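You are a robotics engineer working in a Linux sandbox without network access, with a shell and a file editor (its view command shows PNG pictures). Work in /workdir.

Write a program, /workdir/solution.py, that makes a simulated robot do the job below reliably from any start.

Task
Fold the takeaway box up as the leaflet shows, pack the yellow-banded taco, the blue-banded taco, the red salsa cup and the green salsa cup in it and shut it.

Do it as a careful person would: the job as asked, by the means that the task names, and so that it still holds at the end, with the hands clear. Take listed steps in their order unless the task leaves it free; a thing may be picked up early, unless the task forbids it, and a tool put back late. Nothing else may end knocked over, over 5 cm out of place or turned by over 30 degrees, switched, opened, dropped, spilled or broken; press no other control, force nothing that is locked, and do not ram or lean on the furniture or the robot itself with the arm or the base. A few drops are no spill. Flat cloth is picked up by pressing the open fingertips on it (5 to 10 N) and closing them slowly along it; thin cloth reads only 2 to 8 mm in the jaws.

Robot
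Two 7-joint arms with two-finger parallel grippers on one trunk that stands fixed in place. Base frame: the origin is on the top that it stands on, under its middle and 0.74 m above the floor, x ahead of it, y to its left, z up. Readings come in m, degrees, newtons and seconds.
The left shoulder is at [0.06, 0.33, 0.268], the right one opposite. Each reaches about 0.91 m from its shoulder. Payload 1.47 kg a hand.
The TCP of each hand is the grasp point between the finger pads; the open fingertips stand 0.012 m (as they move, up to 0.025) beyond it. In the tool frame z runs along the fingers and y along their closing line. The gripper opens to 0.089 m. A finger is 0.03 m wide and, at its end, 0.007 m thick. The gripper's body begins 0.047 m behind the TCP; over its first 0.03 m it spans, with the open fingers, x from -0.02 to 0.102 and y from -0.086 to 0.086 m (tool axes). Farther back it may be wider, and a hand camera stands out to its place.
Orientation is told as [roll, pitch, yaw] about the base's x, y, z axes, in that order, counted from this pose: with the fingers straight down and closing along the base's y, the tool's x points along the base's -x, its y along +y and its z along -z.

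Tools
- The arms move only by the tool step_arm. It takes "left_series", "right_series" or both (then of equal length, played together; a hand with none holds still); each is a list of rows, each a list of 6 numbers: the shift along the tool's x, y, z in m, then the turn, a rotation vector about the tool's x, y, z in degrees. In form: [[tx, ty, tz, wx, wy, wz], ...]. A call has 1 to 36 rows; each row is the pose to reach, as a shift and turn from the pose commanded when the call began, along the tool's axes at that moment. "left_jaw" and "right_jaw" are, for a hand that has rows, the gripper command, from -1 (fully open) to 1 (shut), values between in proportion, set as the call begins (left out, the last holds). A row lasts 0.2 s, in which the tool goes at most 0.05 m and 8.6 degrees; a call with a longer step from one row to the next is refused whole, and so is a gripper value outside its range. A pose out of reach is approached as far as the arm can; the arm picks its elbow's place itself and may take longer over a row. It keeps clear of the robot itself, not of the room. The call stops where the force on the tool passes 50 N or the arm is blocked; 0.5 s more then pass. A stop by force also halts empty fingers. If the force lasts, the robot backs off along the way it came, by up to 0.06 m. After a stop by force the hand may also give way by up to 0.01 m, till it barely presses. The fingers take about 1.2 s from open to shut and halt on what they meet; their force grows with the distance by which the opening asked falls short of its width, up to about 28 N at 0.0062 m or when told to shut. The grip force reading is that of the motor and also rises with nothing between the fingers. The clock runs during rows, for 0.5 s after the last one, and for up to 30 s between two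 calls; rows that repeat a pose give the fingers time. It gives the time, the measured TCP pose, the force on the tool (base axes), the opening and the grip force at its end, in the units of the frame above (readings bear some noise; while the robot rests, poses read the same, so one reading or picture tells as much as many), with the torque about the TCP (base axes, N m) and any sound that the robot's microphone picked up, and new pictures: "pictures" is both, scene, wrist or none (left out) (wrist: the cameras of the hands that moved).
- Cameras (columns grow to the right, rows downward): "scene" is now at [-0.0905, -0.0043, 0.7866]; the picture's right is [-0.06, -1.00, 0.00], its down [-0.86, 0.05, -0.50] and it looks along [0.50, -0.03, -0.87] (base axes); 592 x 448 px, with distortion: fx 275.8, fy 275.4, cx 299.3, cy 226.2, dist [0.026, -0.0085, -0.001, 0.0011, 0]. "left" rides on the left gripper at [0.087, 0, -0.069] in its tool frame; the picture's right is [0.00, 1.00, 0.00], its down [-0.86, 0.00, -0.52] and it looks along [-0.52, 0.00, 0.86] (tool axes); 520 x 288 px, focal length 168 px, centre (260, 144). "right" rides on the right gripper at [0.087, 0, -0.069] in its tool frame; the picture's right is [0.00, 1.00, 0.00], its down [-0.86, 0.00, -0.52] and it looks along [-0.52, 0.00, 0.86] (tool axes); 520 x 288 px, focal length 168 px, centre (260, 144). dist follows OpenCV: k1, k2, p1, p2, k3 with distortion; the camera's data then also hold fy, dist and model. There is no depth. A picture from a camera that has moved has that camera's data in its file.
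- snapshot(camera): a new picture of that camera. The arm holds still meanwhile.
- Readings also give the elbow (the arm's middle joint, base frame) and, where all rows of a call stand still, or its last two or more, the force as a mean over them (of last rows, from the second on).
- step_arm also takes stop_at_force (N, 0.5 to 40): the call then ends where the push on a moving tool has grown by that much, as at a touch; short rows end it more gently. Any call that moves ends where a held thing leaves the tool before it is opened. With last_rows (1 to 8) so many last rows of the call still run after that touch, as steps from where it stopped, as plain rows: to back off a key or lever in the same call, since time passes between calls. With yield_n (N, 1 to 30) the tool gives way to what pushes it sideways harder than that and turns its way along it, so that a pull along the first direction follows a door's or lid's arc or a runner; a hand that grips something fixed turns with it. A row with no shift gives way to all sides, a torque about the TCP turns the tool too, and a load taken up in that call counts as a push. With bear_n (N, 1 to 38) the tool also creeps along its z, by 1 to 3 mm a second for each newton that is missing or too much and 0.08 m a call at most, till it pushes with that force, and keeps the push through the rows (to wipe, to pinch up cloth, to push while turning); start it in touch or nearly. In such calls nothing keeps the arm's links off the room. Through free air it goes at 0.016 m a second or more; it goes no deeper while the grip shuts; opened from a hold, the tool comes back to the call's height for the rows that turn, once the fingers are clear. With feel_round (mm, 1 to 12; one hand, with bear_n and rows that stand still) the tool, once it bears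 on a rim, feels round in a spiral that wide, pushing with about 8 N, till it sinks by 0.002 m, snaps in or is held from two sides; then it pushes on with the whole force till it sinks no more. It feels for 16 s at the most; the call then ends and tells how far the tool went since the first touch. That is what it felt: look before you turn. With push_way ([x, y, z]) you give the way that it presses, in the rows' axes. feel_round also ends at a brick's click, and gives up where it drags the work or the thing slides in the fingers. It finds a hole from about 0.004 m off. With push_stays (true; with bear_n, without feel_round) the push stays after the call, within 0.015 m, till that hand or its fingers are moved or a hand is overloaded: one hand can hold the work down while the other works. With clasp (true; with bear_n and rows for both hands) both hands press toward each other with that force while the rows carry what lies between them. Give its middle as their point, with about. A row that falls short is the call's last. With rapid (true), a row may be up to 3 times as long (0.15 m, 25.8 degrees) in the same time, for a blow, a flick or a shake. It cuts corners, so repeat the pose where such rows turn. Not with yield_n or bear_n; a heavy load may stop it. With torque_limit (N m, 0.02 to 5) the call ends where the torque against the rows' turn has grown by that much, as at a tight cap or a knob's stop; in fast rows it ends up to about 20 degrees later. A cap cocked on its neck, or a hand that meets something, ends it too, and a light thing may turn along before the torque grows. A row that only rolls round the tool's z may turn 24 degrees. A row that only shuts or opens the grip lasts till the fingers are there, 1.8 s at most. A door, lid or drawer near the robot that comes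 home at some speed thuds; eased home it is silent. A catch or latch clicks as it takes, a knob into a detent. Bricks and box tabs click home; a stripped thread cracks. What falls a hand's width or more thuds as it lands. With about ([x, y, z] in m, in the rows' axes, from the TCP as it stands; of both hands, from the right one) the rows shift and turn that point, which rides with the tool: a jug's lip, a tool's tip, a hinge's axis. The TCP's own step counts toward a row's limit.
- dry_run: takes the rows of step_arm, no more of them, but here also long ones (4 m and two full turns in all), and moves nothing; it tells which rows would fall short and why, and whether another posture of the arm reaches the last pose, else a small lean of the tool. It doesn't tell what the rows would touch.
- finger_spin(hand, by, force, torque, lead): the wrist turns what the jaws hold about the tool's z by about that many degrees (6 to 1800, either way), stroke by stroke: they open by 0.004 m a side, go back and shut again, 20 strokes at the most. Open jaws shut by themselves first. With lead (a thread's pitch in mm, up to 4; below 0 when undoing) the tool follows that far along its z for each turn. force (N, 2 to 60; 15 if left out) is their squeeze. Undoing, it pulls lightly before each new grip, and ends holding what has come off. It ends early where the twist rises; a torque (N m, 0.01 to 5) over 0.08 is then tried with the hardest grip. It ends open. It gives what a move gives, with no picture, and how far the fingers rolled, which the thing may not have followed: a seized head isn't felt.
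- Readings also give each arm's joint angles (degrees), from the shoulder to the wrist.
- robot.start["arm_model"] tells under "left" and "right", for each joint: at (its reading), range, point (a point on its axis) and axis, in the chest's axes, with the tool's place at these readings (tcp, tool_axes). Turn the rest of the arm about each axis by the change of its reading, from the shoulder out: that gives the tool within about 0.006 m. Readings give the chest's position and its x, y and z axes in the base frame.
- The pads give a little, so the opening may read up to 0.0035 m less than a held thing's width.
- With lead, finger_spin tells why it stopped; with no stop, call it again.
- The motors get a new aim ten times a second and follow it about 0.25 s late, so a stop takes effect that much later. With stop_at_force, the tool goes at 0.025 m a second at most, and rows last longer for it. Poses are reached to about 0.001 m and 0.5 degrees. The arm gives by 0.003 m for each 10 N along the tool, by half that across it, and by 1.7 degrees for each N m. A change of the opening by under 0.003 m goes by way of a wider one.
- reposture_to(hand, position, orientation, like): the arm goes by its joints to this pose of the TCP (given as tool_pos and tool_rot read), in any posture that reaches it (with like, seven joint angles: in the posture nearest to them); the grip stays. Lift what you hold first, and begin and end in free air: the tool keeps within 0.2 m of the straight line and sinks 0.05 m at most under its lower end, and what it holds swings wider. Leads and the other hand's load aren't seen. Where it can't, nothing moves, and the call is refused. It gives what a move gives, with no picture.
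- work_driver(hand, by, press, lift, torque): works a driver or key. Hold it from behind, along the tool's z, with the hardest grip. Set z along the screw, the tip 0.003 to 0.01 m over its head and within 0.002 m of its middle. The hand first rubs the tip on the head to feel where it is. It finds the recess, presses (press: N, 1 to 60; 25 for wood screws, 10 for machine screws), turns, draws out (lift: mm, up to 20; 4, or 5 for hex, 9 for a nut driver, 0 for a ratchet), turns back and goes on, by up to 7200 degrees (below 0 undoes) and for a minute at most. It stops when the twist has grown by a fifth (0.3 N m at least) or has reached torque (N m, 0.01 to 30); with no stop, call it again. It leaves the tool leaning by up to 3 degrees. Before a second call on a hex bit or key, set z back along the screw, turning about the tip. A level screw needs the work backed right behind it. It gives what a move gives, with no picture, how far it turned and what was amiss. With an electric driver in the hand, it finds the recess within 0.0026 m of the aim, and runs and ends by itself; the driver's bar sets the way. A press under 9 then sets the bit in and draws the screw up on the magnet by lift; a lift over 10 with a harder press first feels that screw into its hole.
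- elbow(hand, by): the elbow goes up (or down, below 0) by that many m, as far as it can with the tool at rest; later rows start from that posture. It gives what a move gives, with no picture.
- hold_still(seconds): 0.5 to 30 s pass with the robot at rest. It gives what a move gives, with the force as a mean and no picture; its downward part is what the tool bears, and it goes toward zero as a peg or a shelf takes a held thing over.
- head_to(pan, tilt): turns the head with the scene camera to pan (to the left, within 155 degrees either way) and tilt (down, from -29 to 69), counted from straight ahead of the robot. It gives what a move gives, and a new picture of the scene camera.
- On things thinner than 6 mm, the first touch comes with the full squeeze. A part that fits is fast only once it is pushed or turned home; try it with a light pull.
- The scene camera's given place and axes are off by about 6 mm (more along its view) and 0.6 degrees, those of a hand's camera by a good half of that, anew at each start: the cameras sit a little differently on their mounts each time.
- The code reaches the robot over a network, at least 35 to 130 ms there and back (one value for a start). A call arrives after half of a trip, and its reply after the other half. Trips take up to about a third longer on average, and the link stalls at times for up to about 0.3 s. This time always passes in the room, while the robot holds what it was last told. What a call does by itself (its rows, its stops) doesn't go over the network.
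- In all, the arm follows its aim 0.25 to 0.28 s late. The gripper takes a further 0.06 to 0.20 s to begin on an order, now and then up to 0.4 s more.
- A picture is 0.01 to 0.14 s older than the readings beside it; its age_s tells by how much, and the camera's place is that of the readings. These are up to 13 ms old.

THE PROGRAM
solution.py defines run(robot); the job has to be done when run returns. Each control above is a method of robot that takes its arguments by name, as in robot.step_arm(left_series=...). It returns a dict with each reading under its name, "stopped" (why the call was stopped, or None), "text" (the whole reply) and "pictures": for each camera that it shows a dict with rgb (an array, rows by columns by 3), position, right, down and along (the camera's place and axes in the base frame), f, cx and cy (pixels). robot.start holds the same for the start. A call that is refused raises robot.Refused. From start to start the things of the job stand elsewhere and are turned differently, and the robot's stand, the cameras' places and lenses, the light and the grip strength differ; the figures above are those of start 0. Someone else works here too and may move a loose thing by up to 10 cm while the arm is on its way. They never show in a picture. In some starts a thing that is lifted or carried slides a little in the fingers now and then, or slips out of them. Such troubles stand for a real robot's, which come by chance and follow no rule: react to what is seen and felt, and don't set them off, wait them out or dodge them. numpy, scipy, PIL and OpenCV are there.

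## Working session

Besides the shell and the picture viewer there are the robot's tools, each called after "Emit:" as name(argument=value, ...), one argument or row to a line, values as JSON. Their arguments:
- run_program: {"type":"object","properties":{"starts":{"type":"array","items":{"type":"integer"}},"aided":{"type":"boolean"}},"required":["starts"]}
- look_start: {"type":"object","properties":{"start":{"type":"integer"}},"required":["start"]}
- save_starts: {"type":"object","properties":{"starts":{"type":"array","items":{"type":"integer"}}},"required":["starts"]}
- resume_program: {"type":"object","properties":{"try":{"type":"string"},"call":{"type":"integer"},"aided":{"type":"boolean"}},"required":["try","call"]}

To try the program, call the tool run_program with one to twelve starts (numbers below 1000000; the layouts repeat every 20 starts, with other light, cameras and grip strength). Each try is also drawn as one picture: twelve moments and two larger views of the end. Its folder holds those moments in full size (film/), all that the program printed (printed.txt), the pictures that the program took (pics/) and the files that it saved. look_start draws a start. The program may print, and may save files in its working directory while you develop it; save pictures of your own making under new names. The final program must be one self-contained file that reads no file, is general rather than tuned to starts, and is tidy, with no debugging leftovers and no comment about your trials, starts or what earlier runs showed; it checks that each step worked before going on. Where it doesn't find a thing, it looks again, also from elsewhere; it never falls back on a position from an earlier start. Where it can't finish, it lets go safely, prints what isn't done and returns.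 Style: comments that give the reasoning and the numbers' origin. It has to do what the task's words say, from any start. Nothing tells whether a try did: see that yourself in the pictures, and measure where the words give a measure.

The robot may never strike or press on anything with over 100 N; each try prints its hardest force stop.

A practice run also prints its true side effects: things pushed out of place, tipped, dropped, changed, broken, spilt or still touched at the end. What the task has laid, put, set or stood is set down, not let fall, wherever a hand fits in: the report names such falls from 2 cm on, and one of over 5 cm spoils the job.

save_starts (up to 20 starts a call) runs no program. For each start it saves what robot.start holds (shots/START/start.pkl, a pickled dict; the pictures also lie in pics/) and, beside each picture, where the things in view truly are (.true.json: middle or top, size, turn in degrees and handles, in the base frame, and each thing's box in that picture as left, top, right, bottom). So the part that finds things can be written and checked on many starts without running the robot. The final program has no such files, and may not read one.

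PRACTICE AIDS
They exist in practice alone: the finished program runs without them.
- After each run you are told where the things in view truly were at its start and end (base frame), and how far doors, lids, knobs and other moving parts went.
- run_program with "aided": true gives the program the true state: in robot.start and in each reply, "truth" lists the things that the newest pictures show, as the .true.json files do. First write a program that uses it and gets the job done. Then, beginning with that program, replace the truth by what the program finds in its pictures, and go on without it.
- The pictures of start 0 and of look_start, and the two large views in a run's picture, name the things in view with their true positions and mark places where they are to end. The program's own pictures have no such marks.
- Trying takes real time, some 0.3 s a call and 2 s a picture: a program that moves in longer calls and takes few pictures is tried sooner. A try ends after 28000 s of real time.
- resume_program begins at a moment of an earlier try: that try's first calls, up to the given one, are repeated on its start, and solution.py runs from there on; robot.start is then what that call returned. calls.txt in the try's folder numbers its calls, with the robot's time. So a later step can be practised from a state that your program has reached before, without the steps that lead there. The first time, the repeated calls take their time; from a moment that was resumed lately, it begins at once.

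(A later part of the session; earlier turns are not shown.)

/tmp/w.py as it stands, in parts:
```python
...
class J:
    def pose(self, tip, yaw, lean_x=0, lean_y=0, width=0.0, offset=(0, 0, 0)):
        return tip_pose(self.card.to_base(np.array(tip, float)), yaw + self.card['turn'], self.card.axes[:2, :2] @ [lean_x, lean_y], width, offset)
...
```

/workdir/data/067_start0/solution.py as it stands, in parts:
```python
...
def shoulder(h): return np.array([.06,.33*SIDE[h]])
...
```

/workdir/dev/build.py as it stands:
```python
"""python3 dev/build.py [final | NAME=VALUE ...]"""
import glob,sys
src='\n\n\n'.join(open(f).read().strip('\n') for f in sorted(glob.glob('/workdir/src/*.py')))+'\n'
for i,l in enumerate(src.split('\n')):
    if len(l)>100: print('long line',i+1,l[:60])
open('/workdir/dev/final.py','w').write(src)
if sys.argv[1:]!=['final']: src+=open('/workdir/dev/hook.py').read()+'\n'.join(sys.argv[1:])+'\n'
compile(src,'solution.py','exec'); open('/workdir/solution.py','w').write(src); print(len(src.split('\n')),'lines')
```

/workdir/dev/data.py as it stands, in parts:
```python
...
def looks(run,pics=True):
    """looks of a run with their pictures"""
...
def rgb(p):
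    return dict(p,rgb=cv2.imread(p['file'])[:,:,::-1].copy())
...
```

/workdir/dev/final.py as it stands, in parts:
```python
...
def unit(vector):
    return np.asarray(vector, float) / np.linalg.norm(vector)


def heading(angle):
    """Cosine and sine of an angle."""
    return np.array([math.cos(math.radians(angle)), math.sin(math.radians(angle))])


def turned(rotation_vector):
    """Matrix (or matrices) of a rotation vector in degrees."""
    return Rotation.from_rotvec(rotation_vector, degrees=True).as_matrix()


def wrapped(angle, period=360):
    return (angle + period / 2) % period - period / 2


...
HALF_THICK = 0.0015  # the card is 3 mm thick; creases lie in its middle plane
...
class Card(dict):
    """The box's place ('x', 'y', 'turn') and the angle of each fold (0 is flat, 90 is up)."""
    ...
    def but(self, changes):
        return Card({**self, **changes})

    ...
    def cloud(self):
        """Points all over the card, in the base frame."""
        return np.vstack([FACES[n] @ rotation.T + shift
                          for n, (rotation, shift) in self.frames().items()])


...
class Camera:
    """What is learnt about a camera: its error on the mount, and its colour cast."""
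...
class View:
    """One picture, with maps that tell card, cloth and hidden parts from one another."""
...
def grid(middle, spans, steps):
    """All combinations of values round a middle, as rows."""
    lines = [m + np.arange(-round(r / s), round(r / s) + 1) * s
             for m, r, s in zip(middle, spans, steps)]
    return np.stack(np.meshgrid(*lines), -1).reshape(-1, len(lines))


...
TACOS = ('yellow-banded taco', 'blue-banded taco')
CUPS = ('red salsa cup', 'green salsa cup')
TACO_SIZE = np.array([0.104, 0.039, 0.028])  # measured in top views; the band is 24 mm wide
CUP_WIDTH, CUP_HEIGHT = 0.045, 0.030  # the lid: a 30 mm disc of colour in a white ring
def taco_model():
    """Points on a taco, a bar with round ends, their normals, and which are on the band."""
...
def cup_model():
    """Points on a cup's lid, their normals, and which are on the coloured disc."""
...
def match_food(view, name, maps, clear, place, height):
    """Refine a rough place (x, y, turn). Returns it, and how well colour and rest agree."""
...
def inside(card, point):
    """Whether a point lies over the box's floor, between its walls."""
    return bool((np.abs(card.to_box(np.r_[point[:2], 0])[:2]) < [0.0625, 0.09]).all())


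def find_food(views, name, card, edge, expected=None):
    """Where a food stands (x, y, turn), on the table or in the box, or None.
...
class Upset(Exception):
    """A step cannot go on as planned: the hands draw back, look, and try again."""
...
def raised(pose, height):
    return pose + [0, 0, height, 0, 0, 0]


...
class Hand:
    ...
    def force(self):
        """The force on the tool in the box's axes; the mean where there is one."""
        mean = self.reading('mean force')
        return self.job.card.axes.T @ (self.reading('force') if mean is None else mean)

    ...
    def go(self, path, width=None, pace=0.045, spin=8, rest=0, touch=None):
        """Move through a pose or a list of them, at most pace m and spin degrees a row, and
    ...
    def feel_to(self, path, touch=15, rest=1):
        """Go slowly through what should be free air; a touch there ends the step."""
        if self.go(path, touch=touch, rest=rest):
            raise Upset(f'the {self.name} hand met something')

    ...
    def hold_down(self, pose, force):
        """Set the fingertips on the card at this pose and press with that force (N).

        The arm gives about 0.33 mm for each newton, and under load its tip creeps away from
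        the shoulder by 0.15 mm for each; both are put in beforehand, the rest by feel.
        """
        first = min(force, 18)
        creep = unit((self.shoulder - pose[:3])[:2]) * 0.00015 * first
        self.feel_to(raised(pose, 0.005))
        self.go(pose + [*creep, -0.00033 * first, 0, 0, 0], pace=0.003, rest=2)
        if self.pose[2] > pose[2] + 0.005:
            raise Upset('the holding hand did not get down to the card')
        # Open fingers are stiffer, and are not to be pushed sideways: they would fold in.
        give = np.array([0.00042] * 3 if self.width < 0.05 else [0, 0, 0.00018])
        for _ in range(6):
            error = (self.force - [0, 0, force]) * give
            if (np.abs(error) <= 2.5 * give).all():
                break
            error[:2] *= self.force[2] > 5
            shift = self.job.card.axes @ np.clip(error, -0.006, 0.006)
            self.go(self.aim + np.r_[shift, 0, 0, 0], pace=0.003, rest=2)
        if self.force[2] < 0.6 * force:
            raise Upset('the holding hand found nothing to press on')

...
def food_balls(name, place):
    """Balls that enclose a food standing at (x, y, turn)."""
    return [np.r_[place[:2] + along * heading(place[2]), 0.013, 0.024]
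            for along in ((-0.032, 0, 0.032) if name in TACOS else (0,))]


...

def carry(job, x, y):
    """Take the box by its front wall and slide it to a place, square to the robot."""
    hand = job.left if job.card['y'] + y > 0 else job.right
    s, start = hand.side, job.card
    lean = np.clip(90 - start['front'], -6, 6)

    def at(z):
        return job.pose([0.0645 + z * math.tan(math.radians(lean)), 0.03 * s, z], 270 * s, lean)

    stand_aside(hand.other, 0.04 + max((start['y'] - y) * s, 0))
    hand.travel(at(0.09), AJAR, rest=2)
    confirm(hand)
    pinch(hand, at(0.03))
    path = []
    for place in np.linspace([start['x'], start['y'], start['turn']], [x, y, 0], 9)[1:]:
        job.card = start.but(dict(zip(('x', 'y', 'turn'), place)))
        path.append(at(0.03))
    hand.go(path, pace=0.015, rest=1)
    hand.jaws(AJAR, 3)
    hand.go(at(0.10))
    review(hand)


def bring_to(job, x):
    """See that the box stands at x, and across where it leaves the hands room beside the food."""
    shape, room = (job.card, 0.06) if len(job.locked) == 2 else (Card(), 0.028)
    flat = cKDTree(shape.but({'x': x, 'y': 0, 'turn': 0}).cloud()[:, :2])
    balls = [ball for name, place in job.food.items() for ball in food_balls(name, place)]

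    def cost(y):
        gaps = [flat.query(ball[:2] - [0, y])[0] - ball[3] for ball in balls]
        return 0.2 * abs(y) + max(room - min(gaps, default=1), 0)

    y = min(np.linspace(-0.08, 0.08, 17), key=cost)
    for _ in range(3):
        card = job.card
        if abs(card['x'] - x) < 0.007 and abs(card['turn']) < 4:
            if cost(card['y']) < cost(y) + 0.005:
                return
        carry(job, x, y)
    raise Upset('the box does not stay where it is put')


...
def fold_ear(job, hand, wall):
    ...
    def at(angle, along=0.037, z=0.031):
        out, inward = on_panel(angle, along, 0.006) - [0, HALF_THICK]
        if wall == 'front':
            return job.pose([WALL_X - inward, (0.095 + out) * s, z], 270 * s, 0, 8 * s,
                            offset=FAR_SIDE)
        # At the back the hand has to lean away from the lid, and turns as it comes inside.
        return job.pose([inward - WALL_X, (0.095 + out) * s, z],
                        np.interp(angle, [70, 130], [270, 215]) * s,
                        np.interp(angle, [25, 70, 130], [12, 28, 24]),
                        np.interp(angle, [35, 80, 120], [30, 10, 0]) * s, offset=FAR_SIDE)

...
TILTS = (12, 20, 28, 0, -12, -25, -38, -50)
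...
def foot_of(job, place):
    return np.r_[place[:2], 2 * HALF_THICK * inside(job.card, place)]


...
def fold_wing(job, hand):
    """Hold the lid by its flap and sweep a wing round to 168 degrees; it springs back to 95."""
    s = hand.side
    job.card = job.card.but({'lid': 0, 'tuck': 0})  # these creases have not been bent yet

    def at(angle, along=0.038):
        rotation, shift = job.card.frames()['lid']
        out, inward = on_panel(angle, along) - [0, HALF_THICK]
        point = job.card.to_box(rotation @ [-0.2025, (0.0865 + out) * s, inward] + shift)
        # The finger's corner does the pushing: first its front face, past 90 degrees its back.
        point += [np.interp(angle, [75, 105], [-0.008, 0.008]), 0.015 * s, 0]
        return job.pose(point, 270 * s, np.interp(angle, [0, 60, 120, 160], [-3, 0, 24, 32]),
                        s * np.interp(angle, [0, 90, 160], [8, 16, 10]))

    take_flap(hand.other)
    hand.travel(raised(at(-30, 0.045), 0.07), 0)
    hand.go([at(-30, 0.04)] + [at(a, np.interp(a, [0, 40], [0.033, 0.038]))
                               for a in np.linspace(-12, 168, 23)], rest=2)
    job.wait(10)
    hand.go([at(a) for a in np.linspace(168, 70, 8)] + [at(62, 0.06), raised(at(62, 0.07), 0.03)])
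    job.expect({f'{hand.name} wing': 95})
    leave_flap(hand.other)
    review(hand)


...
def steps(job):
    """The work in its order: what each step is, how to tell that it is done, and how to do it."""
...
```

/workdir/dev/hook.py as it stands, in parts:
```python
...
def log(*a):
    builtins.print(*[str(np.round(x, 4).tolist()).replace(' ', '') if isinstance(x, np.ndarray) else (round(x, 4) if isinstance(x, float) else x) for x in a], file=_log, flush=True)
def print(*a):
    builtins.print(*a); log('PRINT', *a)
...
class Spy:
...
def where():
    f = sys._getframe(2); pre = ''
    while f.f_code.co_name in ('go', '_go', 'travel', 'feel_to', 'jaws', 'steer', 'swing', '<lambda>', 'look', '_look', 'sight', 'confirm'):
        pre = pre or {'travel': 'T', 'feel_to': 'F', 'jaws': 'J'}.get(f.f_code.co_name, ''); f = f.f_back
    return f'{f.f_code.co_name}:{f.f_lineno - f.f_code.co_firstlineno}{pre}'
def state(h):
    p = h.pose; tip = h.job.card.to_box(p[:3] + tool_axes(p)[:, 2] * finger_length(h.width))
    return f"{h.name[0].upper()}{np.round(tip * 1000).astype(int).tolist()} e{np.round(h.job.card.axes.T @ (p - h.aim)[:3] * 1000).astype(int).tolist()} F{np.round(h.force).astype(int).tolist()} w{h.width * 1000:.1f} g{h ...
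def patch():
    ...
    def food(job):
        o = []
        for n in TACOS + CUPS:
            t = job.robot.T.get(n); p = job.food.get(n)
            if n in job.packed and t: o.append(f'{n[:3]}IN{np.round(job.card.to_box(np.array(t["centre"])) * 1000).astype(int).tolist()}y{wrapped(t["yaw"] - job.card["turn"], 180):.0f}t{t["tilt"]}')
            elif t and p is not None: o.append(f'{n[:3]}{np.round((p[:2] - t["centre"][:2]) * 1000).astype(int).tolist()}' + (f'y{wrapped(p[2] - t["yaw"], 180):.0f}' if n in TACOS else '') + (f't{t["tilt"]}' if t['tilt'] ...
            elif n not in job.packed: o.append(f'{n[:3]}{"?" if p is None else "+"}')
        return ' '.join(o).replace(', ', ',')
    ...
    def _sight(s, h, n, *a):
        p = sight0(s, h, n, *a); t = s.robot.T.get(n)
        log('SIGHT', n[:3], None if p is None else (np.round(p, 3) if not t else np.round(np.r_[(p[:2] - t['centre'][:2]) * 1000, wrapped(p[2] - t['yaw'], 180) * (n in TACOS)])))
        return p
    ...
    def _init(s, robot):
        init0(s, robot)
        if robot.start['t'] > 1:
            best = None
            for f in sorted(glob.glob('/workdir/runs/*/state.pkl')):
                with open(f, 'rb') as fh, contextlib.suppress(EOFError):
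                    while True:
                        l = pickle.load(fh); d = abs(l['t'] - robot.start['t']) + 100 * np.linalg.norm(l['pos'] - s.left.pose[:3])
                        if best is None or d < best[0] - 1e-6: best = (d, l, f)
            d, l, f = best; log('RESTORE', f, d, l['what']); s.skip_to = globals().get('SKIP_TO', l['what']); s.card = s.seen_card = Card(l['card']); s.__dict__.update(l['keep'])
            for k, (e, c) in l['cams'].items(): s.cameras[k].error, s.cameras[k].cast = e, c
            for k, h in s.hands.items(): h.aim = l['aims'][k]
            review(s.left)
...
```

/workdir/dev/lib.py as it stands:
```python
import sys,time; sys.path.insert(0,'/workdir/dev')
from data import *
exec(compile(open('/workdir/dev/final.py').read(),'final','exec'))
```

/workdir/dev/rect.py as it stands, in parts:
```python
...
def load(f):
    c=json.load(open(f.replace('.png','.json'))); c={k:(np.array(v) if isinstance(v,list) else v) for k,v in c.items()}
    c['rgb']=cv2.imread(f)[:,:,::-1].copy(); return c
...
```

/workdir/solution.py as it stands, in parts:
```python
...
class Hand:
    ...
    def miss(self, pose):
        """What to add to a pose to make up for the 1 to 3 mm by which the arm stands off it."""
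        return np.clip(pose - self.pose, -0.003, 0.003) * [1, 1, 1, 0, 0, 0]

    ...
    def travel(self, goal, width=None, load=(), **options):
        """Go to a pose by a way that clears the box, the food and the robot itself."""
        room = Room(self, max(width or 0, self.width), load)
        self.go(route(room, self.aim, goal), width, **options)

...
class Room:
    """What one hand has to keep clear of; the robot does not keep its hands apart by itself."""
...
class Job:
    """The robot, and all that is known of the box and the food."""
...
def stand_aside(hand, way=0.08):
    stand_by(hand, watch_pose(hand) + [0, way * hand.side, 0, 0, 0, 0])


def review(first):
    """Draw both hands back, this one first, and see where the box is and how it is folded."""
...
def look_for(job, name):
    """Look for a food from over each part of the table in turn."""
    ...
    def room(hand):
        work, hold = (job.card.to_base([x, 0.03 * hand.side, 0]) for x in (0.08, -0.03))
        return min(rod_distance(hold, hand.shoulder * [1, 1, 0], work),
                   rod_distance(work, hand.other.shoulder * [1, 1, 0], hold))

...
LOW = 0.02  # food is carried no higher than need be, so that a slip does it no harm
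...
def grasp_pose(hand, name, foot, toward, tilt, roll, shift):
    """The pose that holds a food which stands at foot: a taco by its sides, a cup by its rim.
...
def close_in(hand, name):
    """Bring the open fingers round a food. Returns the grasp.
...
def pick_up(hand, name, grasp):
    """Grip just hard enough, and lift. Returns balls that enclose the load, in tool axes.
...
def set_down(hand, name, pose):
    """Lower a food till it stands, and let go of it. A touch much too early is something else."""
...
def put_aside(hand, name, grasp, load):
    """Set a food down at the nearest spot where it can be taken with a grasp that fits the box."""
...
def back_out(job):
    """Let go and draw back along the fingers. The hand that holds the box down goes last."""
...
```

View /tmp/o.png

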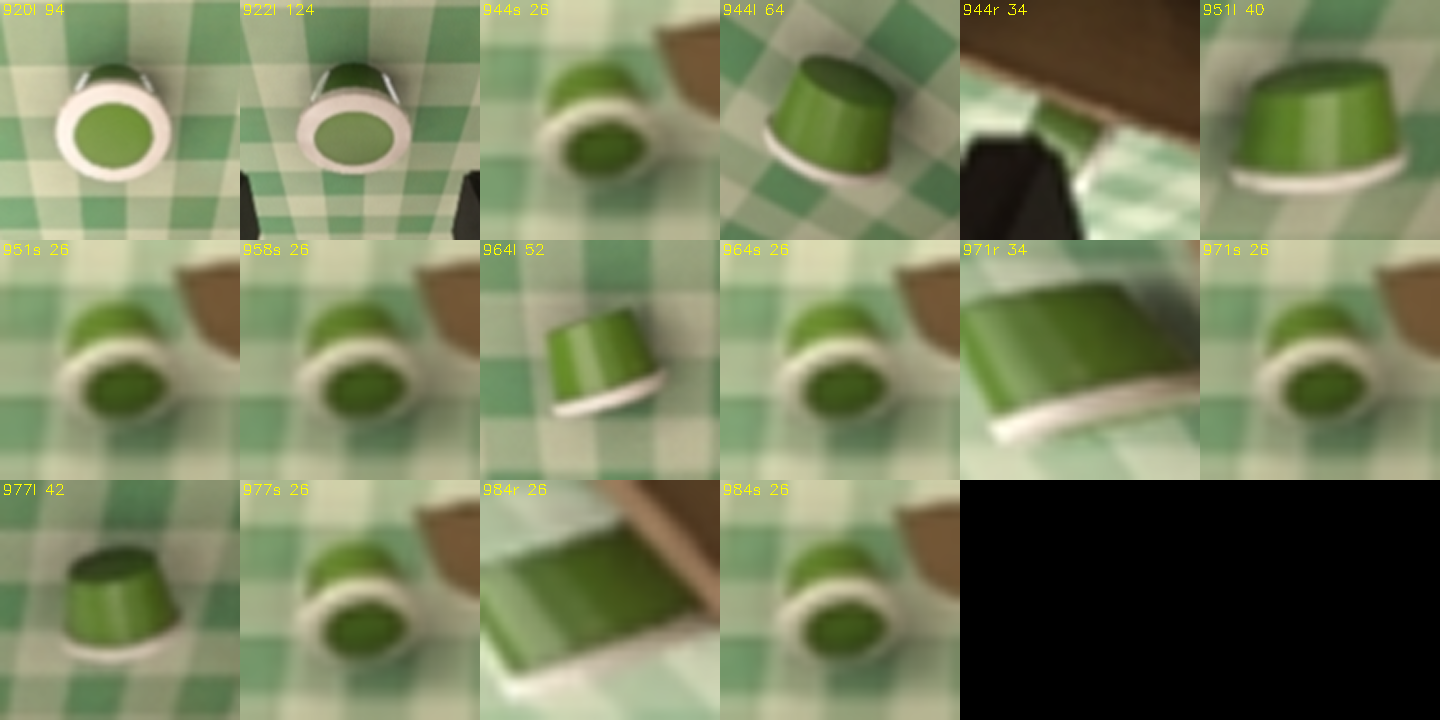

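```bash
cd /workdir; cp -r src dev/src_082; python3 - <<'E'
import sys; sys.path.insert(0,'dev'); from sub import sub
sub('30', '''        The arm gives about 0.33 mm for each newton, and under load its tip creeps away from
        the shoulder by 0.15 mm for each; both are put in beforehand, the rest by feel.
        """
        first = min(force, 18)
        creep = unit((self.shoulder - pose[:3])[:2]) * 0.00015 * first
        self.feel_to(raised(pose, 0.005))
        self.go(pose + [*creep, -0.00033 * first, 0, 0, 0], pace=0.003, rest=2)
        if self.pose[2] > pose[2] + 0.005:
            raise Upset('the holding hand did not get down to the card')
        # Open fingers are stiffer, and are not to be pushed sideways: they would fold in.
        give = np.array([0.00042] * 3 if self.width < 0.05 else [0, 0, 0.00018])
        for _ in range(6):
            error = (self.force - [0, 0, force]) * give
            if (np.abs(error) <= 2.5 * give).all():
                break
            error[:2] *= self.force[2] > 5
            shift = self.job.card.axes @ np.clip(error, -0.006, 0.006)
            self.go(self.aim + np.r_[shift, 0, 0, 0], pace=0.003, rest=2)
''', '''        The arm gives 0.4 mm for each newton, but as little as 0.1 mm close to its base, so a
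        hard push is built up in small steps. Under load the tip creeps some 2.5 mm away from the
        shoulder. Open fingers are not to be pushed sideways against that: they would fold in.
        """
        stride = 0.006 if force < 25 else 0.002
        creep = unit((self.shoulder - pose[:3])[:2]) * 0.0026
        self.feel_to(raised(pose, 0.005))
        self.go(pose + [*creep, -stride, 0, 0, 0], pace=0.003, rest=2)
        if self.pose[2] > pose[2] + 0.005:
            raise Upset('the holding hand did not get down to the card')
        for _ in range(12):
            error = self.force - [0, 0, force]
            error[:2] *= self.width < 0.05 and self.force[2] > 5
            if np.abs(error).max() <= 2.5 or self.aim[2] < pose[2] - 0.02:
                break
            give = np.clip(0.8 * (self.pose - self.aim)[2] / max(self.force[2], 1), 5e-5, 4.2e-4)
            shift = self.job.card.axes @ np.clip(error * [4.2e-4, 4.2e-4, give], -stride, stride)
            self.go(self.aim + np.r_[shift, 0, 0, 0], pace=0.003, rest=2)
''')
sub('60', '''def carry(job, x, y):
''', '''def food_gaps(job, shape, places):
    """How far from the food the card, folded as in shape, is at each place (x, y, turn)."""
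    balls = np.array([ball for name, place in job.food.items() for ball in food_balls(name, place)]
                     or [(9, 9, 0, 0)])
    flat = cKDTree(shape.but({'x': 0, 'y': 0, 'turn': 0}).cloud()[:, :2])
    in_box = (balls[:, :3] - (places * [1, 1, 0])[:, None]) @ turned(places * [0, 0, 1])
    return (flat.query(in_box[..., :2])[0] - balls[:, 3]).min(1)


def slide_way(job, goal):
    """Places that take the box to a goal, by way of one at which it passes the food best."""
    start = np.array([job.card[key] for key in ('x', 'y', 'turn')])
    vias = (start + (goal - start) * grid((0.5, 0.5, 0.5), (0.5, 0.5, 0.5), (0.25, 0.5, 0.25))
            + np.array([0, 1, 0]) * np.linspace(-0.04, 0.04, 5)[:, None, None]).reshape(-1, 3)
    ways = np.concatenate([np.linspace(start, vias, 7)[1:], np.linspace(vias, goal, 7)[1:]])
    gaps = food_gaps(job, job.card, ways.reshape(-1, 3)).reshape(ways.shape[:2])
    detours = np.linalg.norm((vias - (start + goal) / 2) * [1, 1, 0.003], axis=1)
    return ways[:, np.argmin(detours + 1000 * (np.maximum(0.025 - gaps, 0) ** 2).sum(0))]


def carry(job, x, y):
''')
sub('60', '''    for place in np.linspace([start['x'], start['y'], start['turn']], [x, y, 0], 9)[1:]:
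''', '''    for place in slide_way(job, np.array([x, y, 0])):
''')
sub('60', '''    flat = cKDTree(shape.but({'x': x, 'y': 0, 'turn': 0}).cloud()[:, :2])
    balls = [ball for name, place in job.food.items() for ball in food_balls(name, place)]

    def cost(y):
        gaps = [flat.query(ball[:2] - [0, y])[0] - ball[3] for ball in balls]
        return 0.2 * abs(y) + max(room - min(gaps, default=1), 0)
''', '''
    def cost(y):
        return 0.2 * abs(y) + max(room - food_gaps(job, shape, np.array([[x, y, 0]]))[0], 0)
''')
sub('60', '''np.interp(angle, [25, 70, 130], [12, 28, 24]),''', '''np.interp(angle, [25, 70, 130], [19, 28, 24]),''')
sub('80', '''    job.card = job.card.but({'lid': 0, 'tuck': 0})  # these creases have not been bent yet
''', '''    # The creases of lid and flap have not been bent yet; what the fit gave them is the wall's.
    job.card = job.card.but({'back': job.card['back'] + 0.7 * job.card['lid'], 'lid': 0, 'tuck': 0})
''')
E
python3 dev/build.py; cat > /tmp/s.py <<'E'
import sys; sys.path.insert(0,'/workdir/dev')
from lib import *
class J: pass
for s in range(20):
    f=sorted(glob.glob(f'/workdir/shots/{s}/**/*.true.json',recursive=True)); T={}
    for g in f:
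        t=json.load(open(g)); t=t if isinstance(t,list) else t.get('things',t)
        T.update({q['name']:q for q in t})
    job=J(); b=T['takeaway box']; job.card=Card({'x':b['centre'][0],'y':b['centre'][1],'turn':b['yaw']-90,'front':92})
    job.food={n:np.array([*T[n]['centre'][:2],T[n]['yaw']]) for n in TACOS+CUPS if n in T}
    x=.378 if s not in (6,11,15) else .372
    y=min(np.linspace(-.08,.08,17),key=lambda y:.2*abs(y)+max(.028-food_gaps(job,Card(),np.array([[x,y,0]]))[0],0))
    t0=time.time(); w=slide_way(job,np.array([x,y,0])); t0=time.time()-t0
    st=np.array([job.card[k] for k in('x','y','turn')])
    print(s,st.round(3),round(y,2),'straight',food_gaps(job,job.card,np.linspace(st,[x,y,0],30)).min().round(3),'planned',food_gaps(job,job.card,w).min().round(3),w[5].round(3),round(t0,2))
E
python3 /tmp/s.py
```

```text
2083 lines
0 [  0.277   0.038 -10.   ] 0.0 straight 0.036 planned 0.038 [ 0.328  0.019 -5.   ] 0.07
1 [ 0.256  0.061 19.   ] 0.02 straight 0.007 planned 0.023 [0.317 0.101 0.   ] 0.05
2 [  0.255  -0.086 -11.   ] 0.0 straight -0.012 planned 0.021 [  0.255  -0.04  -11.   ] 0.06
3 [ 0.226  0.087 -3.   ] 0.0 straight 0.024 planned 0.024 [ 0.302  0.044 -1.5  ] 0.05
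4 [0.273 0.063 2.   ] 0.02 straight 0.033 planned 0.033 [0.326 0.042 1.   ] 0.05
5 [ 0.25   0.051 -4.   ] 0.01 straight -0.001 planned 0.021 [ 0.314  0.071 -4.   ] 0.06
6 [ 0.182 -0.067 30.   ] -0.07 straight 0.012 planned 0.026 [ 0.277 -0.087 15.   ] 0.07
7 [  0.276   0.055 -26.   ] 0.0 straight 0.028 planned 0.031 [  0.327   0.028 -13.   ] 0.06
8 [ 0.259  0.098 25.   ] 0.0 straight 0.029 planned 0.03 [ 0.318  0.049 12.5  ] 0.05
9 [ 2.52e-01  3.00e-02 -3.70e+01] 0.0 straight 0.03 planned 0.037 [ 3.15e-01  1.50e-02 -1.85e+01] 0.06
10 [  0.244   0.046 -25.   ] 0.0 straight 0.037 planned 0.042 [  0.311   0.023 -12.5  ] 0.07
11 [  0.169  -0.104 -17.   ] 0.0 straight 0.021 planned 0.022 [ 0.27  -0.052 -8.5  ] 0.06
12 [ 0.235  0.066 16.   ] 0.0 straight 0.007 planned 0.024 [0.306 0.013 8.   ] 0.06
13 [ 0.248  0.02  -3.   ] 0.01 straight 0.013 planned 0.025 [ 0.346  0.03  -1.5  ] 0.06
14 [  0.243   0.103 -13.   ] 0.01 straight -0.02 planned 0.017 [0.243 0.036 0.   ] 0.03
15 [ 0.2   -0.049 -8.   ] 0.0 straight 0.033 planned 0.033 [ 0.286 -0.024 -4.   ] 0.04
16 [ 0.25   0.114 -5.   ] 0.0 straight 0.025 planned 0.025 [ 0.314  0.057 -2.5  ] 0.03
17 [ 0.251  0.046 16.   ] 0.08 straight -0.001 planned 0.008 [0.251 0.086 4.   ] 0.03
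18 [ 0.251  0.105 -1.   ] 0.08 straight 0.02 planned 0.02 [ 0.314  0.105 -0.5  ] 0.03
19 [ 0.209 -0.059 33.   ] 0.0 straight 0.012 planned 0.015 [ 0.209 -0.04  16.5  ] 0.03
```

```bash
cd /workdir; python3 - <<'E'
import sys; sys.path.insert(0,'dev'); from sub import sub
sub('60', '''    s, start = hand.side, job.card
    lean =''', '''    s, start, way = hand.side, job.card, slide_way(job, np.array([x, y, 0]))
    lean =''')
sub('60', '''0.04 + max((start['y'] - y) * s, 0))''', '''0.04 + max(((start['y'] - way[:, 1]) * s).max(), 0))''')
sub('60', '''    for place in slide_way(job, np.array([x, y, 0])):
''', '''    for place in way:
''')
sub('20', '''CUP_WIDTH, CUP_HEIGHT = 0.045, 0.030  # the lid: a 30 mm disc of colour in a white ring
''', '''CUP_WIDTH, CUP_HEIGHT = 0.045, 0.030  # the lid: a 30 mm disc of colour in a white ring
CUP_LYING = 77  # a cup tapers to a 32 mm foot, so on its side it has tipped by this much
''')
sub('20', '''FOOD_MODELS = {**dict.fromkeys(TACOS, taco_model()), **dict.fromkeys(CUPS, cup_model())}
''', '''def lying_cup_model():
    """The same for a whole cup on its side, lid toward +x. Its body has the salsa's colour."""
    lid, up, disc = cup_model()
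    z, angle = grid((0.0145, 0), (0.014, 175), (0.0035, 7)).T
    radial = np.c_[np.cos(np.radians(angle)), np.sin(np.radians(angle)), 0 * z]
    radius = np.where(z > 0.027, CUP_WIDTH / 2, 0.016 + 0.17 * z)
    points = np.vstack([lid[::3], lid[disc][::3] * [1, 1, 0],
                        radial * radius[:, None] + np.outer(z, [0, 0, 1])])
    normals = np.vstack([up[::3], -up[disc][::3], radial])
    tip = turned([0, CUP_LYING, 0])
    return ((points - [0, 0, CUP_HEIGHT / 2]) @ tip.T + [0, 0, 0.02], normals @ tip.T,
            np.r_[disc[::3], disc[disc][::3], z < 0.027])


# For each food and each angle by which it may have tipped: its model, and how far to turn that.
FOOD_MODELS = {**dict.fromkeys(TACOS, {0: (taco_model(), 90)}),
               **dict.fromkeys(CUPS, {0: (cup_model(), 0), CUP_LYING: (lying_cup_model(), 180)})}
''')
sub('20', '''def match_food(view, name, maps, clear, place, height):
    """Refine a rough place (x, y, turn). Returns it, and how well colour and rest agree."""
    points, normals, coloured = FOOD_MODELS[name]
    turns = (90, 12, 3) if name in TACOS else (0, 0, 0)
    for shift, turn in zip((0.012, 0.003, 0.001), turns):
''', '''def match_food(view, model, maps, clear, place, height):
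    """Refine a rough place (x, y, turn). Returns it, and how well colour and rest agree."""
    (points, normals, coloured), span = model
    for shift, turn in zip((0.012, 0.003, 0.001), np.minimum(span, [180, 12, 3])):
''')
sub('20', '''    """Where a food stands (x, y, turn), on the table or in the box, or None.
''', '''    """Where a food is (x, y, turn, how far it has tipped), on the table or in the box, or None.
''')
sub('20', '''            place, scores = match_food(view, name, maps, clear, [*point[:2], 0],
                                       2 * HALF_THICK * inside(card, point))
            rank = scores.mean() ** 3 * math.sqrt(pixels)
            if (scores > deepen * np.array([0.35, 0.15])).all() and rank > best_rank:
                best, best_rank = place, rank
''', '''            for tipped, model in FOOD_MODELS[name].items():
                place, scores = match_food(view, model, maps, clear, [*point[:2], 0],
                                           2 * HALF_THICK * inside(card, point))
                rank = scores.mean() ** 3 * math.sqrt(pixels)
                if (scores > deepen * np.array([0.35, 0.15])).all() and rank > best_rank:
                    best, best_rank = np.r_[place, tipped], rank
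''')
sub('20', "np.linalg.norm((point - expected)[:2]) > 0.02", "np.linalg.norm(point[:2] - expected[:2]) > 0.02")
sub('50', '''        askew = name in TACOS and abs(wrapped(place[2] - self.card['turn'], 180)) > 20
''', '''        askew = place[3] or name in TACOS and abs(wrapped(place[2] - self.card['turn'], 180)) > 20
''')
sub('50', '''        self.food = {}  # name: (x, y, turn), of what stands on the table''', '''        self.food = {}  # name: (x, y, turn, tipped), of what has still to be packed''')
sub('70', '''    return grasp[1] >= 12 and grasp[3] == 0

''', '''    return grasp[1] >= 12 and grasp[3] == 0


def stood_up(name, grasp):
    """The grasp once a lying cup, held by its rim, is turned up as far as the hand can lean.

    From up to 30 degrees short of upright a cup settles on its foot by itself.
    """
    if name in TACOS:
        return grasp
    return np.r_[grasp[0], np.clip(grasp[1] - CUP_LYING * np.sign(grasp[3]), -50, 30), 0, 0]

''')
sub('70', '''    tip_z, held_z = (low, TACO_SIZE[2] / 2) if name in TACOS else (0.016, 0.028)
''', '''    held_z = TACO_SIZE[2] / 2 if name in TACOS else CUP_HEIGHT - 0.002
    tip_z = low if name in TACOS else held_z - 0.012 * heading(tilt)[0]
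''')
sub('70', '''    For a taco the lowest corner of the 30 mm wide fingers stays 3.5 mm above the table.
''', '''    For a taco the lowest corner of the 30 mm wide fingers stays 3.5 mm above the table; on a cup
    they reach 12 mm past the rim.
''')
sub('70', '''def foot_of(job, place):
    return np.r_[place[:2], 2 * HALF_THICK * inside(job.card, place)]
''', '''def foot_of(job, place):
    """The rim of a lying cup has its middle 5 mm lower than that of a standing one."""
    return np.r_[place[:2], 2 * HALF_THICK * inside(job.card, place) - 0.005 * (place[3] > 0)]
''')
sub('70', '''    if name in TACOS:
        ways = ((place[2], place[2] + 180), TILTS, (0, -8, 8, -15, 15), (0, -0.028, 0.028))
    else:
        ways = (range(0, 360, 15), TILTS, (0,), (0,))
    grasps = np.array(list(itertools.product(*ways)), float)
''', '''    if name in TACOS:
        ways = itertools.product((place[2], place[2] + 180), TILTS, (0, -8, 8, -15, 15),
                                 (0, -0.028, 0.028))
    elif place[3]:
        ways = [(place[2], tilt, 0, 0.013) for tilt in (28, 20, 12, 0)]
        ways += [(place[2] + 180, tilt, 0, -0.013) for tilt in (-50, -38, -25)]
    else:
        ways = itertools.product(range(0, 360, 15), TILTS, (0,), (0,))
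    grasps = np.array(list(ways), float)
''')
sub('70', '''    costs = (np.abs(grasps) @ [0, 1, 3, 500] + 2000 * np.maximum(0.03 - gaps, 0)
''', '''    # The farther the hand leans toward a lying cup's lid, the more upright it can set the cup.
    costs = (np.abs(grasps) @ [0, -1 if place[3] else 1, 3, 500] + 2000 * np.maximum(0.03 - gaps, 0)
''')
sub('70', '''            twist = wrapped(place[2] - grasp[0], 180) if name in TACOS else 0
            if np.linalg.norm((place - was)[:2]) > 0.015 or abs(twist) > 15:
''', '''            twist = wrapped(place[2] - was[2], 180 if name in TACOS else 360)
            if np.linalg.norm((place - was)[:2]) > 0.015 or abs(twist) > 15 or place[3] != was[3]:
''')
sub('70', '''    """Set a food down at the nearest spot where it can be taken with a grasp that fits the box."""
''', '''    """Stand a food on the nearest spot where it can be taken with a grasp that fits the box."""
''')
sub('70', '''        for turn, rest in ((0, grasp[1:]), (0, (12, 0, 0)), (180, (12, 0, 0))))
''', '''        for turn, rest in ((0, stood_up(name, grasp)[1:]), (0, (12, 0, 0)), (180, (12, 0, 0))))
''')
sub('70', '''    hand.job.food[name] = places[best]
''', '''    hand.job.food[name] = np.r_[places[best] * [1, 1, name in TACOS], 0]
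''')
sub('40', '''    """Balls that enclose a food standing at (x, y, turn)."""''', '''    """Balls that enclose a food at its place."""''')
E
python3 dev/build.py; cat > /tmp/c.py <<'E'
import sys; sys.path.insert(0,'/workdir/dev')
from lib import *
import lib
m0=lib.match_food
def m(view,model,maps,clear,place,h):
    p,s=m0(view,model,maps,clear,place,h); print('    ',view.name,model[1],p.round(3),s.round(2)); return p,s
lib.match_food=m
L=[l for l in looks('082_start5') if l['t']>919]
for l in L:
    V=[]
    for n,p in l['pics'].items():
        cam=Camera(0,0); cam.error,cam.cast=l['cams'][n]; v=View(cam,rgb(p)); v.name=n; V.append(v)
    t0=time.time(); r=find_food(V,CUPS[1],Card(l['card']),l['edge']); print(l['t'],r,round(time.time()-t0,2))
E
python3 /tmp/c.py
```

```text
2118 lines
     left 0 [0.314 0.475 0.   ] [0.79 0.92]
     left 180 [  0.305   0.469 -90.   ] [0.12 0.99]
919.9 [0.31431164 0.47548417 0.         0.        ] 0.27
     left 0 [0.335 0.476 0.   ] [-0.39  0.01]
     left 180 [  0.352   0.484 166.   ] [-0.8  1. ]
921.7 None 0.19
     scene 0 [0.326 0.19  0.   ] [-0.02 -0.18]
     scene 180 [   0.312    0.189 -163.   ] [0.29 0.3 ]
     scene 0 [0.293 0.184 0.   ] [0.25 0.15]
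     scene 180 [0.293 0.181 1.   ] [-0.36  0.98]
     left 0 [0.308 0.192 0.   ] [ 0.91 -0.27]
     left 180 [   0.314    0.19  -166.   ] [0.86 1.  ]
944.2 [   0.31383384    0.19035432 -166.           77.        ] 0.68
     left 0 [0.311 0.188 0.   ] [ 0.72 -0.32]
     left 180 [   0.311    0.19  -168.   ] [0.75 0.95]
     scene 0 [0.326 0.19  0.   ] [-0.02 -0.18]
     scene 180 [   0.311    0.189 -162.   ] [0.3  0.29]
     scene 0 [0.293 0.183 0.   ] [0.27 0.16]
     scene 180 [0.293 0.181 4.   ] [-0.34  0.98]
951.4 [   0.31092484    0.19011581 -168.           77.        ] 0.68
     scene 0 [0.327 0.19  0.   ] [-0.04 -0.19]
     scene 180 [   0.312    0.19  -164.   ] [0.28 0.3 ]
     scene 0 [0.293 0.183 0.   ] [0.26 0.15]
     scene 180 [0.293 0.18  1.   ] [-0.35  0.99]
957.9 None 0.51
     left 0 [0.318 0.185 0.   ] [ 0.49 -0.17]
     left 180 [   0.31     0.189 -163.   ] [0.46 0.99]
     left 0 [0.316 0.192 0.   ] [ 0.47 -0.15]
     left 180 [   0.31     0.189 -162.   ] [0.46 1.  ]
     scene 0 [0.326 0.19  0.   ] [-0.   -0.18]
     scene 180 [   0.312    0.189 -163.   ] [0.31 0.29]
     scene 0 [0.293 0.183 0.   ] [0.27 0.15]
     scene 180 [0.293 0.18  4.   ] [-0.35  0.98]
964.3 [   0.30989662    0.18932428 -163.           77.        ] 0.87
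     right 0 [0.318 0.19  0.   ] [ 0.48 -0.18]
     right 180 [   0.313    0.19  -172.   ] [0.3  0.93]
     scene 0 [0.324 0.193 0.   ] [-0.01 -0.21]
     scene 180 [   0.312    0.189 -164.   ] [0.27 0.31]
     scene 0 [0.293 0.184 0.   ] [0.24 0.15]
     scene 180 [0.293 0.181 1.   ] [-0.36  0.99]
970.8 None 0.68
     left 0 [0.309 0.193 0.   ] [ 0.8  -0.34]
     left 180 [  0.312   0.19  189.   ] [0.71 1.  ]
     scene 0 [0.326 0.19  0.   ] [-0.03 -0.18]
     scene 180 [   0.312    0.189 -164.   ] [0.28 0.3 ]
     scene 0 [0.293 0.184 0.   ] [0.26 0.14]
     scene 180 [0.293 0.181 1.   ] [-0.35  0.99]
977.2 [  0.31150333   0.19028682 189.          77.        ] 0.78
     right 0 [0.322 0.171 0.   ] [ 0.49 -0.09]
     right 180 [   0.313    0.173 -162.   ] [0.07 0.88]
     scene 0 [0.326 0.19  0.   ] [-0.03 -0.19]
     scene 180 [   0.312    0.189 -163.   ] [0.28 0.31]
     scene 0 [0.293 0.183 0.   ] [0.24 0.18]
     scene 180 [0.293 0.18  1.   ] [-0.36  0.99]
983.7 None 0.69
```

```bash
cd /workdir; cat > dev/ft.py <<'E'
"""food regression over saved looks: python3 dev/ft.py RUNGLOB..."""
import sys; sys.path.insert(0,'/workdir/dev')
from lib import *
from multiprocessing import Pool
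cv2.setNumThreads(1)
def one(run):
    out=[]; n=0; known={}
    for l in looks(run):
        for t in l['truth']: known[t['name']]=t
        if l['edge'] is None or not l['kind'].startswith(('review','_sight','look_for')): continue
        V=[]
        for c,p in l['pics'].items():
            cam=Camera(0,0); cam.error,cam.cast=l['cams'][c]; V.append(View(cam,rgb(p)))
        for name in CUPS:
            t=known.get(name)
            if name in l['packed']: continue
            exp=None
            if l['kind'].startswith('_sight'):
                if t is None or np.linalg.norm(V[0].place[:2]-t['centre'][:2])>.15 or name in l['food'] and l['food'][name][1]>.1 and False: continue
                exp=np.array(t['centre'])
            r=find_food(V,name,Card(l['card']),l['edge'],exp); n+=1
            if r is None:
                if exp is not None: out.append(f"{l['t']} {l['kind']} {name[:3]} MISSED")
            elif t is None or np.linalg.norm(r[:2]-t['centre'][:2])>.006 or abs(r[3]-t['tilt'])>20:
                out.append(f"{l['t']} {l['kind']} {name[:3]} {r.round(3)} true {t and t['centre']} {t and t['tilt']}")
    return run,n,out
if __name__=='__main__':
    R=[r for g in sys.argv[1:] for r in sorted(glob.glob(f'/workdir/runs/{g}*'))]
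    for run,n,out in Pool(2).imap(one,R):
        print(run.split('/')[-1],n,len(out)); print(*['   '+o+'\n' for o in out[:5]],end='',flush=True)
E
time python3 dev/ft.py 082
```

```text
082_start1 41 2
   823.7 _sight:1 gre MISSED
    825.5 _sight:1 gre MISSED
082_start10 39 0
082_start11 41 0
082_start12 35 0
082_start14 39 0
082_start15 39 0
082_start16 39 0
082_start3 35 0
082_start4 38 0
082_start5 47 0
082_start6 8 0
082_start9 39 0
real	1m32.595s
user	2m30.514s
sys	0m15.933s
```

```bash
cd /workdir; python3 - <<'E'
s=open('dev/hook.py').read()
s=s.replace("s.__dict__.update(l['keep'])","s.__dict__.update(l['keep']); s.food = {k: np.r_[p, 0][:4] for k, p in s.food.items()}")
s=s.replace("""(f'y{wrapped(p[2] - t["yaw"], 180):.0f}' if n in TACOS else '')""","""(f'y{wrapped(p[2] - t["yaw"], 180):.0f}' if n in TACOS else '') + (f'LYING{p[2]:.0f}' if p[3] else '')""")
s=s.replace("""wrapped(p[2] - t['yaw'], 180) * (n in TACOS)])))""","""wrapped(p[2] - t['yaw'], 180) if n in TACOS else p[2], p[3], t['tilt']])))""")
open('dev/hook.py','w').write(s)
E
cat > dev/exp_lie.py <<'E'

def lay(hand, name, x, y, h):
    job = hand.job; place = job.food[name]; room = Room(hand, .069, skip=name); best = None
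    for phi, t0, t1 in ((h + 180, 27, -50), (h, -50, 27)):
        a = grasp_pose(hand, name, foot_of(job, place), phi, t0, 0, 0); b = grasp_pose(hand, name, np.array([x, y, -.005]), phi, t1, 0, 0)
        g = room.gaps(np.array([a, b, raised(a, .09), raised(b, .09)]), table=False).min()
        if best is None or g > best[0]: best = (g, a, b, np.array([phi, t0, 0, 0]))
    g, a, b, grasp = best; log('LAY', x, y, h, g, grasp)
    if g < 0.003: return False
    hand.travel(raised(a, .09), .069, rest=2); hand.go(raised(a, .035), rest=2); hand.feel_to(a + hand.miss(hand.aim), 6)
    load = pick_up(hand, name, grasp); hand.travel(raised(b, LOW), load=load, pace=.03, rest=2); set_down(hand, name, b)
    review(hand); return True
def right_it(hand, name):
    job = hand.job
    for k in range(3):
        try:
            if name not in job.food: look_for(job, name)
            if not job.food[name][3]: return
            stand_aside(hand.other); grasp = close_in(hand, name); load = pick_up(hand, name, grasp); put_aside(hand, name, grasp, load)
        except Upset as e:
            log('UPSET', str(e)); back_out(job)
        review(hand)
def run(robot):
    job = Job(Spy(robot)); hand = job.left; name = CUPS[1]
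    right_it(hand, name)
    for x, y, h in CASES:
        try:
            if lay(hand, name, x, y, h): right_it(hand, name)
        except Upset as e:
            log('UPSET', str(e)); back_out(job); review(hand); right_it(hand, name)
    log('END')
E
python3 dev/build.py "CASES=[(.32,.18,0),(.32,.18,90),(.32,.18,-90),(.30,.26,45),(.33,.22,135),(.30,.30,-135),(.33,.35,-45)]"; cat dev/exp_lie.py >> solution.py; sed -n 448,462p runs/082_start5/calls.txt
```

```text
2118 lines
448 921.7 s step_arm
449 921.9 s snapshot
450 922.8 s step_arm
451 925.0 s step_arm
452 927.3 s step_arm
453 928.9 s step_arm
454 933.7 s step_arm
455 934.9 s step_arm
456 938.4 s step_arm
457 939.2 s reposture_to
458 941.7 s step_arm
459 943.3 s step_arm
460 944.2 s reposture_to
461 944.4 s snapshot
462 944.5 s snapshot
```

Emit:
resume_program(
  try="082_start5",
  call=460,
  aided=true,
)

```text
start 5: the program crashed; ended at 950 s after 8 calls; force stops 0; side effects: none; picture: runs/083_start5/film.png
truly, at the start (base frame, m): takeaway box middle [0.25, 0.051, 0.002], turned 86.0 degrees; yellow-banded taco middle [0.077, -0.144, 0.014], turned 110.0 degrees; takeaway box inside top [0.246, 0.051, 0.003], turned 86.0 degrees; blue-banded taco middle [0.208, -0.247, 0.014], turned -72.0 degrees; red salsa cup middle [0.276, 0.365, 0.015], turned 160.0 degrees; green salsa cup middle [0.314, 0.476, 0.015], turned 38.0 degrees; takeaway box left front ear middle [0.333, -0.079, 0.002], turned to -0.0 degrees (shut 90.0, open 0.0); takeaway box front wall middle [0.343, 0.044, 0.002], turned to 0.0 degrees (shut 90.0, open 0.0); takeaway box left outer wall middle [0.241, -0.076, 0.002], turned to 0.0 degrees (shut 90.0, open 0.0); takeaway box right inner wall middle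 [0.264, 0.242, 0.002], turned to 0.0 degrees (shut 90.0, open 0.0); takeaway box right front ear middle [0.351, 0.167, 0.002], turned to -0.0 degrees (shut 90.0, open 0.0); takeaway box left wall top middle [0.238, -0.108, 0.002], turned to 0.0 degrees (shut 90.0, open 0.0); takeaway box right wall top middle [0.262, 0.21, 0.002], turned to 0.0 degrees (shut 90.0, open 0.0); takeaway box left inner wall middle [0.236, -0.14, 0.002], turned to 0.0 degrees (shut 90.0, open 0.0); takeaway box right outer wall middle [0.26, 0.178, 0.002], turned to 0.0 degrees (shut 90.0, open 0.0); takeaway box left back ear middle [0.15, -0.065, 0.002], turned to 0.0 degrees (shut 90.0, open 0.0)
truly, at the end (base frame, m): takeaway box middle [0.341, 0.001, 0.002], turned 90.0 degrees; yellow-banded taco middle [0.34, -0.041, 0.017], turned 0.0 degrees; takeaway box inside top [0.337, 0.001, 0.003], turned 90.0 degrees; blue-banded taco middle [0.334, -0.118, 0.014], turned -180.0 degrees; red salsa cup middle [0.315, 0.046, 0.018], turned 158.0 degrees; green salsa cup middle [0.308, 0.229, 0.015], turned 13.0 degrees; takeaway box left lid wing middle [0.27, -0.107, 0.123], turned to 1.1 degrees (shut 90.0, open 0.0); takeaway box right lid wing middle [0.269, 0.11, 0.123], turned to 0.0 degrees (shut 90.0, open 0.0); takeaway box left wall top middle [0.341, -0.094, 0.06], turned to 85.5 degrees (shut 90.0, open 0.0); takeaway box right wall top middle [0.341, 0.096, 0.06], turned to 87.7 degrees (shut 90.0, open 0.0); takeaway box tuck flap middle [0.264, 0.001, 0.209], turned to -0.0 degrees (shut 90.0, open 0.0); takeaway box left outer wall middle [0.341, -0.097, 0.031], turned to 89.5 degrees (shut 90.0, open 0.0); takeaway box right outer wall middle [0.341, 0.1, 0.031],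 turned to 89.5 degrees (shut 90.0, open 0.0); takeaway box left inner wall middle [0.341, -0.09, 0.032], turned to 93.7 degrees (shut 90.0, open 0.0); takeaway box right inner wall middle [0.341, 0.093, 0.031], turned to 91.6 degrees (shut 90.0, open 0.0); takeaway box lid middle [0.269, 0.001, 0.122], turned to 0.6 degrees (shut 90.0, open 0.0)
truly, parts that move: takeaway box left front ear turns from 90 (shut) to 0 (open) degrees: -0 at the start, -48.3 to 150.7 on the way, 89.6 at the end; takeaway box front wall turns from 90 (shut) to 0 (open) degrees: 0 at the start, 0 to 151.8 on the way, 90.5 at the end; takeaway box left outer wall turns from 90 (shut) to 0 (open) degrees: 0 at the start, 0 to 90.4 on the way, 89.5 at the end; takeaway box right inner wall turns from 90 (shut) to 0 (open) degrees: 0 at the start, 0 to 110 on the way, 91.6 at the end; takeaway box right front ear turns from 90 (shut) to 0 (open) degrees: -0 at the start, -48.3 to 153.2 on the way, 89.6 at the end; takeaway box left wall top turns from 90 (shut) to 0 (open) degrees: 0 at the start, 0 to 97.9 on the way, 85.5 at the end; takeaway box right wall top turns from 90 (shut) to 0 (open) degrees: 0 at the start, 0 to 98.3 on the way, 87.7 at the end; takeaway box left inner wall turns from 90 (shut) to 0 (open) degrees: 0 at the start, 0 to 108.7 on the way, 93.7 at the end
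Traceback (most recent call last):
  File "solution.py", line 2141, in run
    job = Job(Spy(robot)); hand = job.left; name = CUPS[1]
  File "solution.py", line 2105, in _init
    review(s.left)
    ~~~~~~^^^^^^^^
  File "solution.py", line 2061, in _review
    review0(h); compare(h.job, 'REVIEW')
    ~~~~~~~^^^
  File "solution.py", line 1013, in review
    raise GiveUp('the box cannot be made out')
<run_path>.GiveUp: the box cannot be made out
```

```bash
cd /workdir; cat runs/083_start5/log.txt | cut -c1-200; ls runs/083_start5/pics | head -20; tail -12 runs/083_start5/calls.txt
```

```text
RESTORE /workdir/runs/073_start8/state.pkl 0.9562 fold the right wing in
  stand_by:3T t948 L[54,223,251] e[-4,2,1] F[0,0,0] w88.8 g0 
  stand_by:3T t950 R[62,-217,249] e[0,2,0] F[0,-1,0] w88.8 g0 
512_scene.json
512_scene.png
513_left.json
513_left.png
514_right.json
514_right.png
517_scene.json
517_scene.png
518_left.json
518_left.png
519_right.json
519_right.png
457 937.2 s reposture_to
458 939.6 s step_arm
459 941.3 s step_arm
460 942.2 s reposture_to
461 942.5 s snapshot
462 942.8 s snapshot
463 943.0 s snapshot
464 948.1 s step_arm
465 949.8 s step_arm
466 949.9 s snapshot
467 950.1 s snapshot
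468 950.2 s snapshot
```

```bash
cd /workdir; python3 - <<'E'
s=open('dev/hook.py').read()
s=s.replace("""glob.glob('/workdir/runs/*/state.pkl')""","""glob.glob(f'/workdir/runs/{globals().get("STATE", "*")}/state.pkl')""")
open('dev/hook.py','w').write(s)
E
python3 dev/build.py "STATE='082_start5'" "CASES=[(.32,.18,0),(.32,.18,90),(.32,.18,-90),(.30,.26,45),(.33,.22,135),(.30,.30,-135),(.33,.35,-45),(.32,.18,180)]"; cat dev/exp_lie.py >> solution.py
```

```text
2119 lines
```

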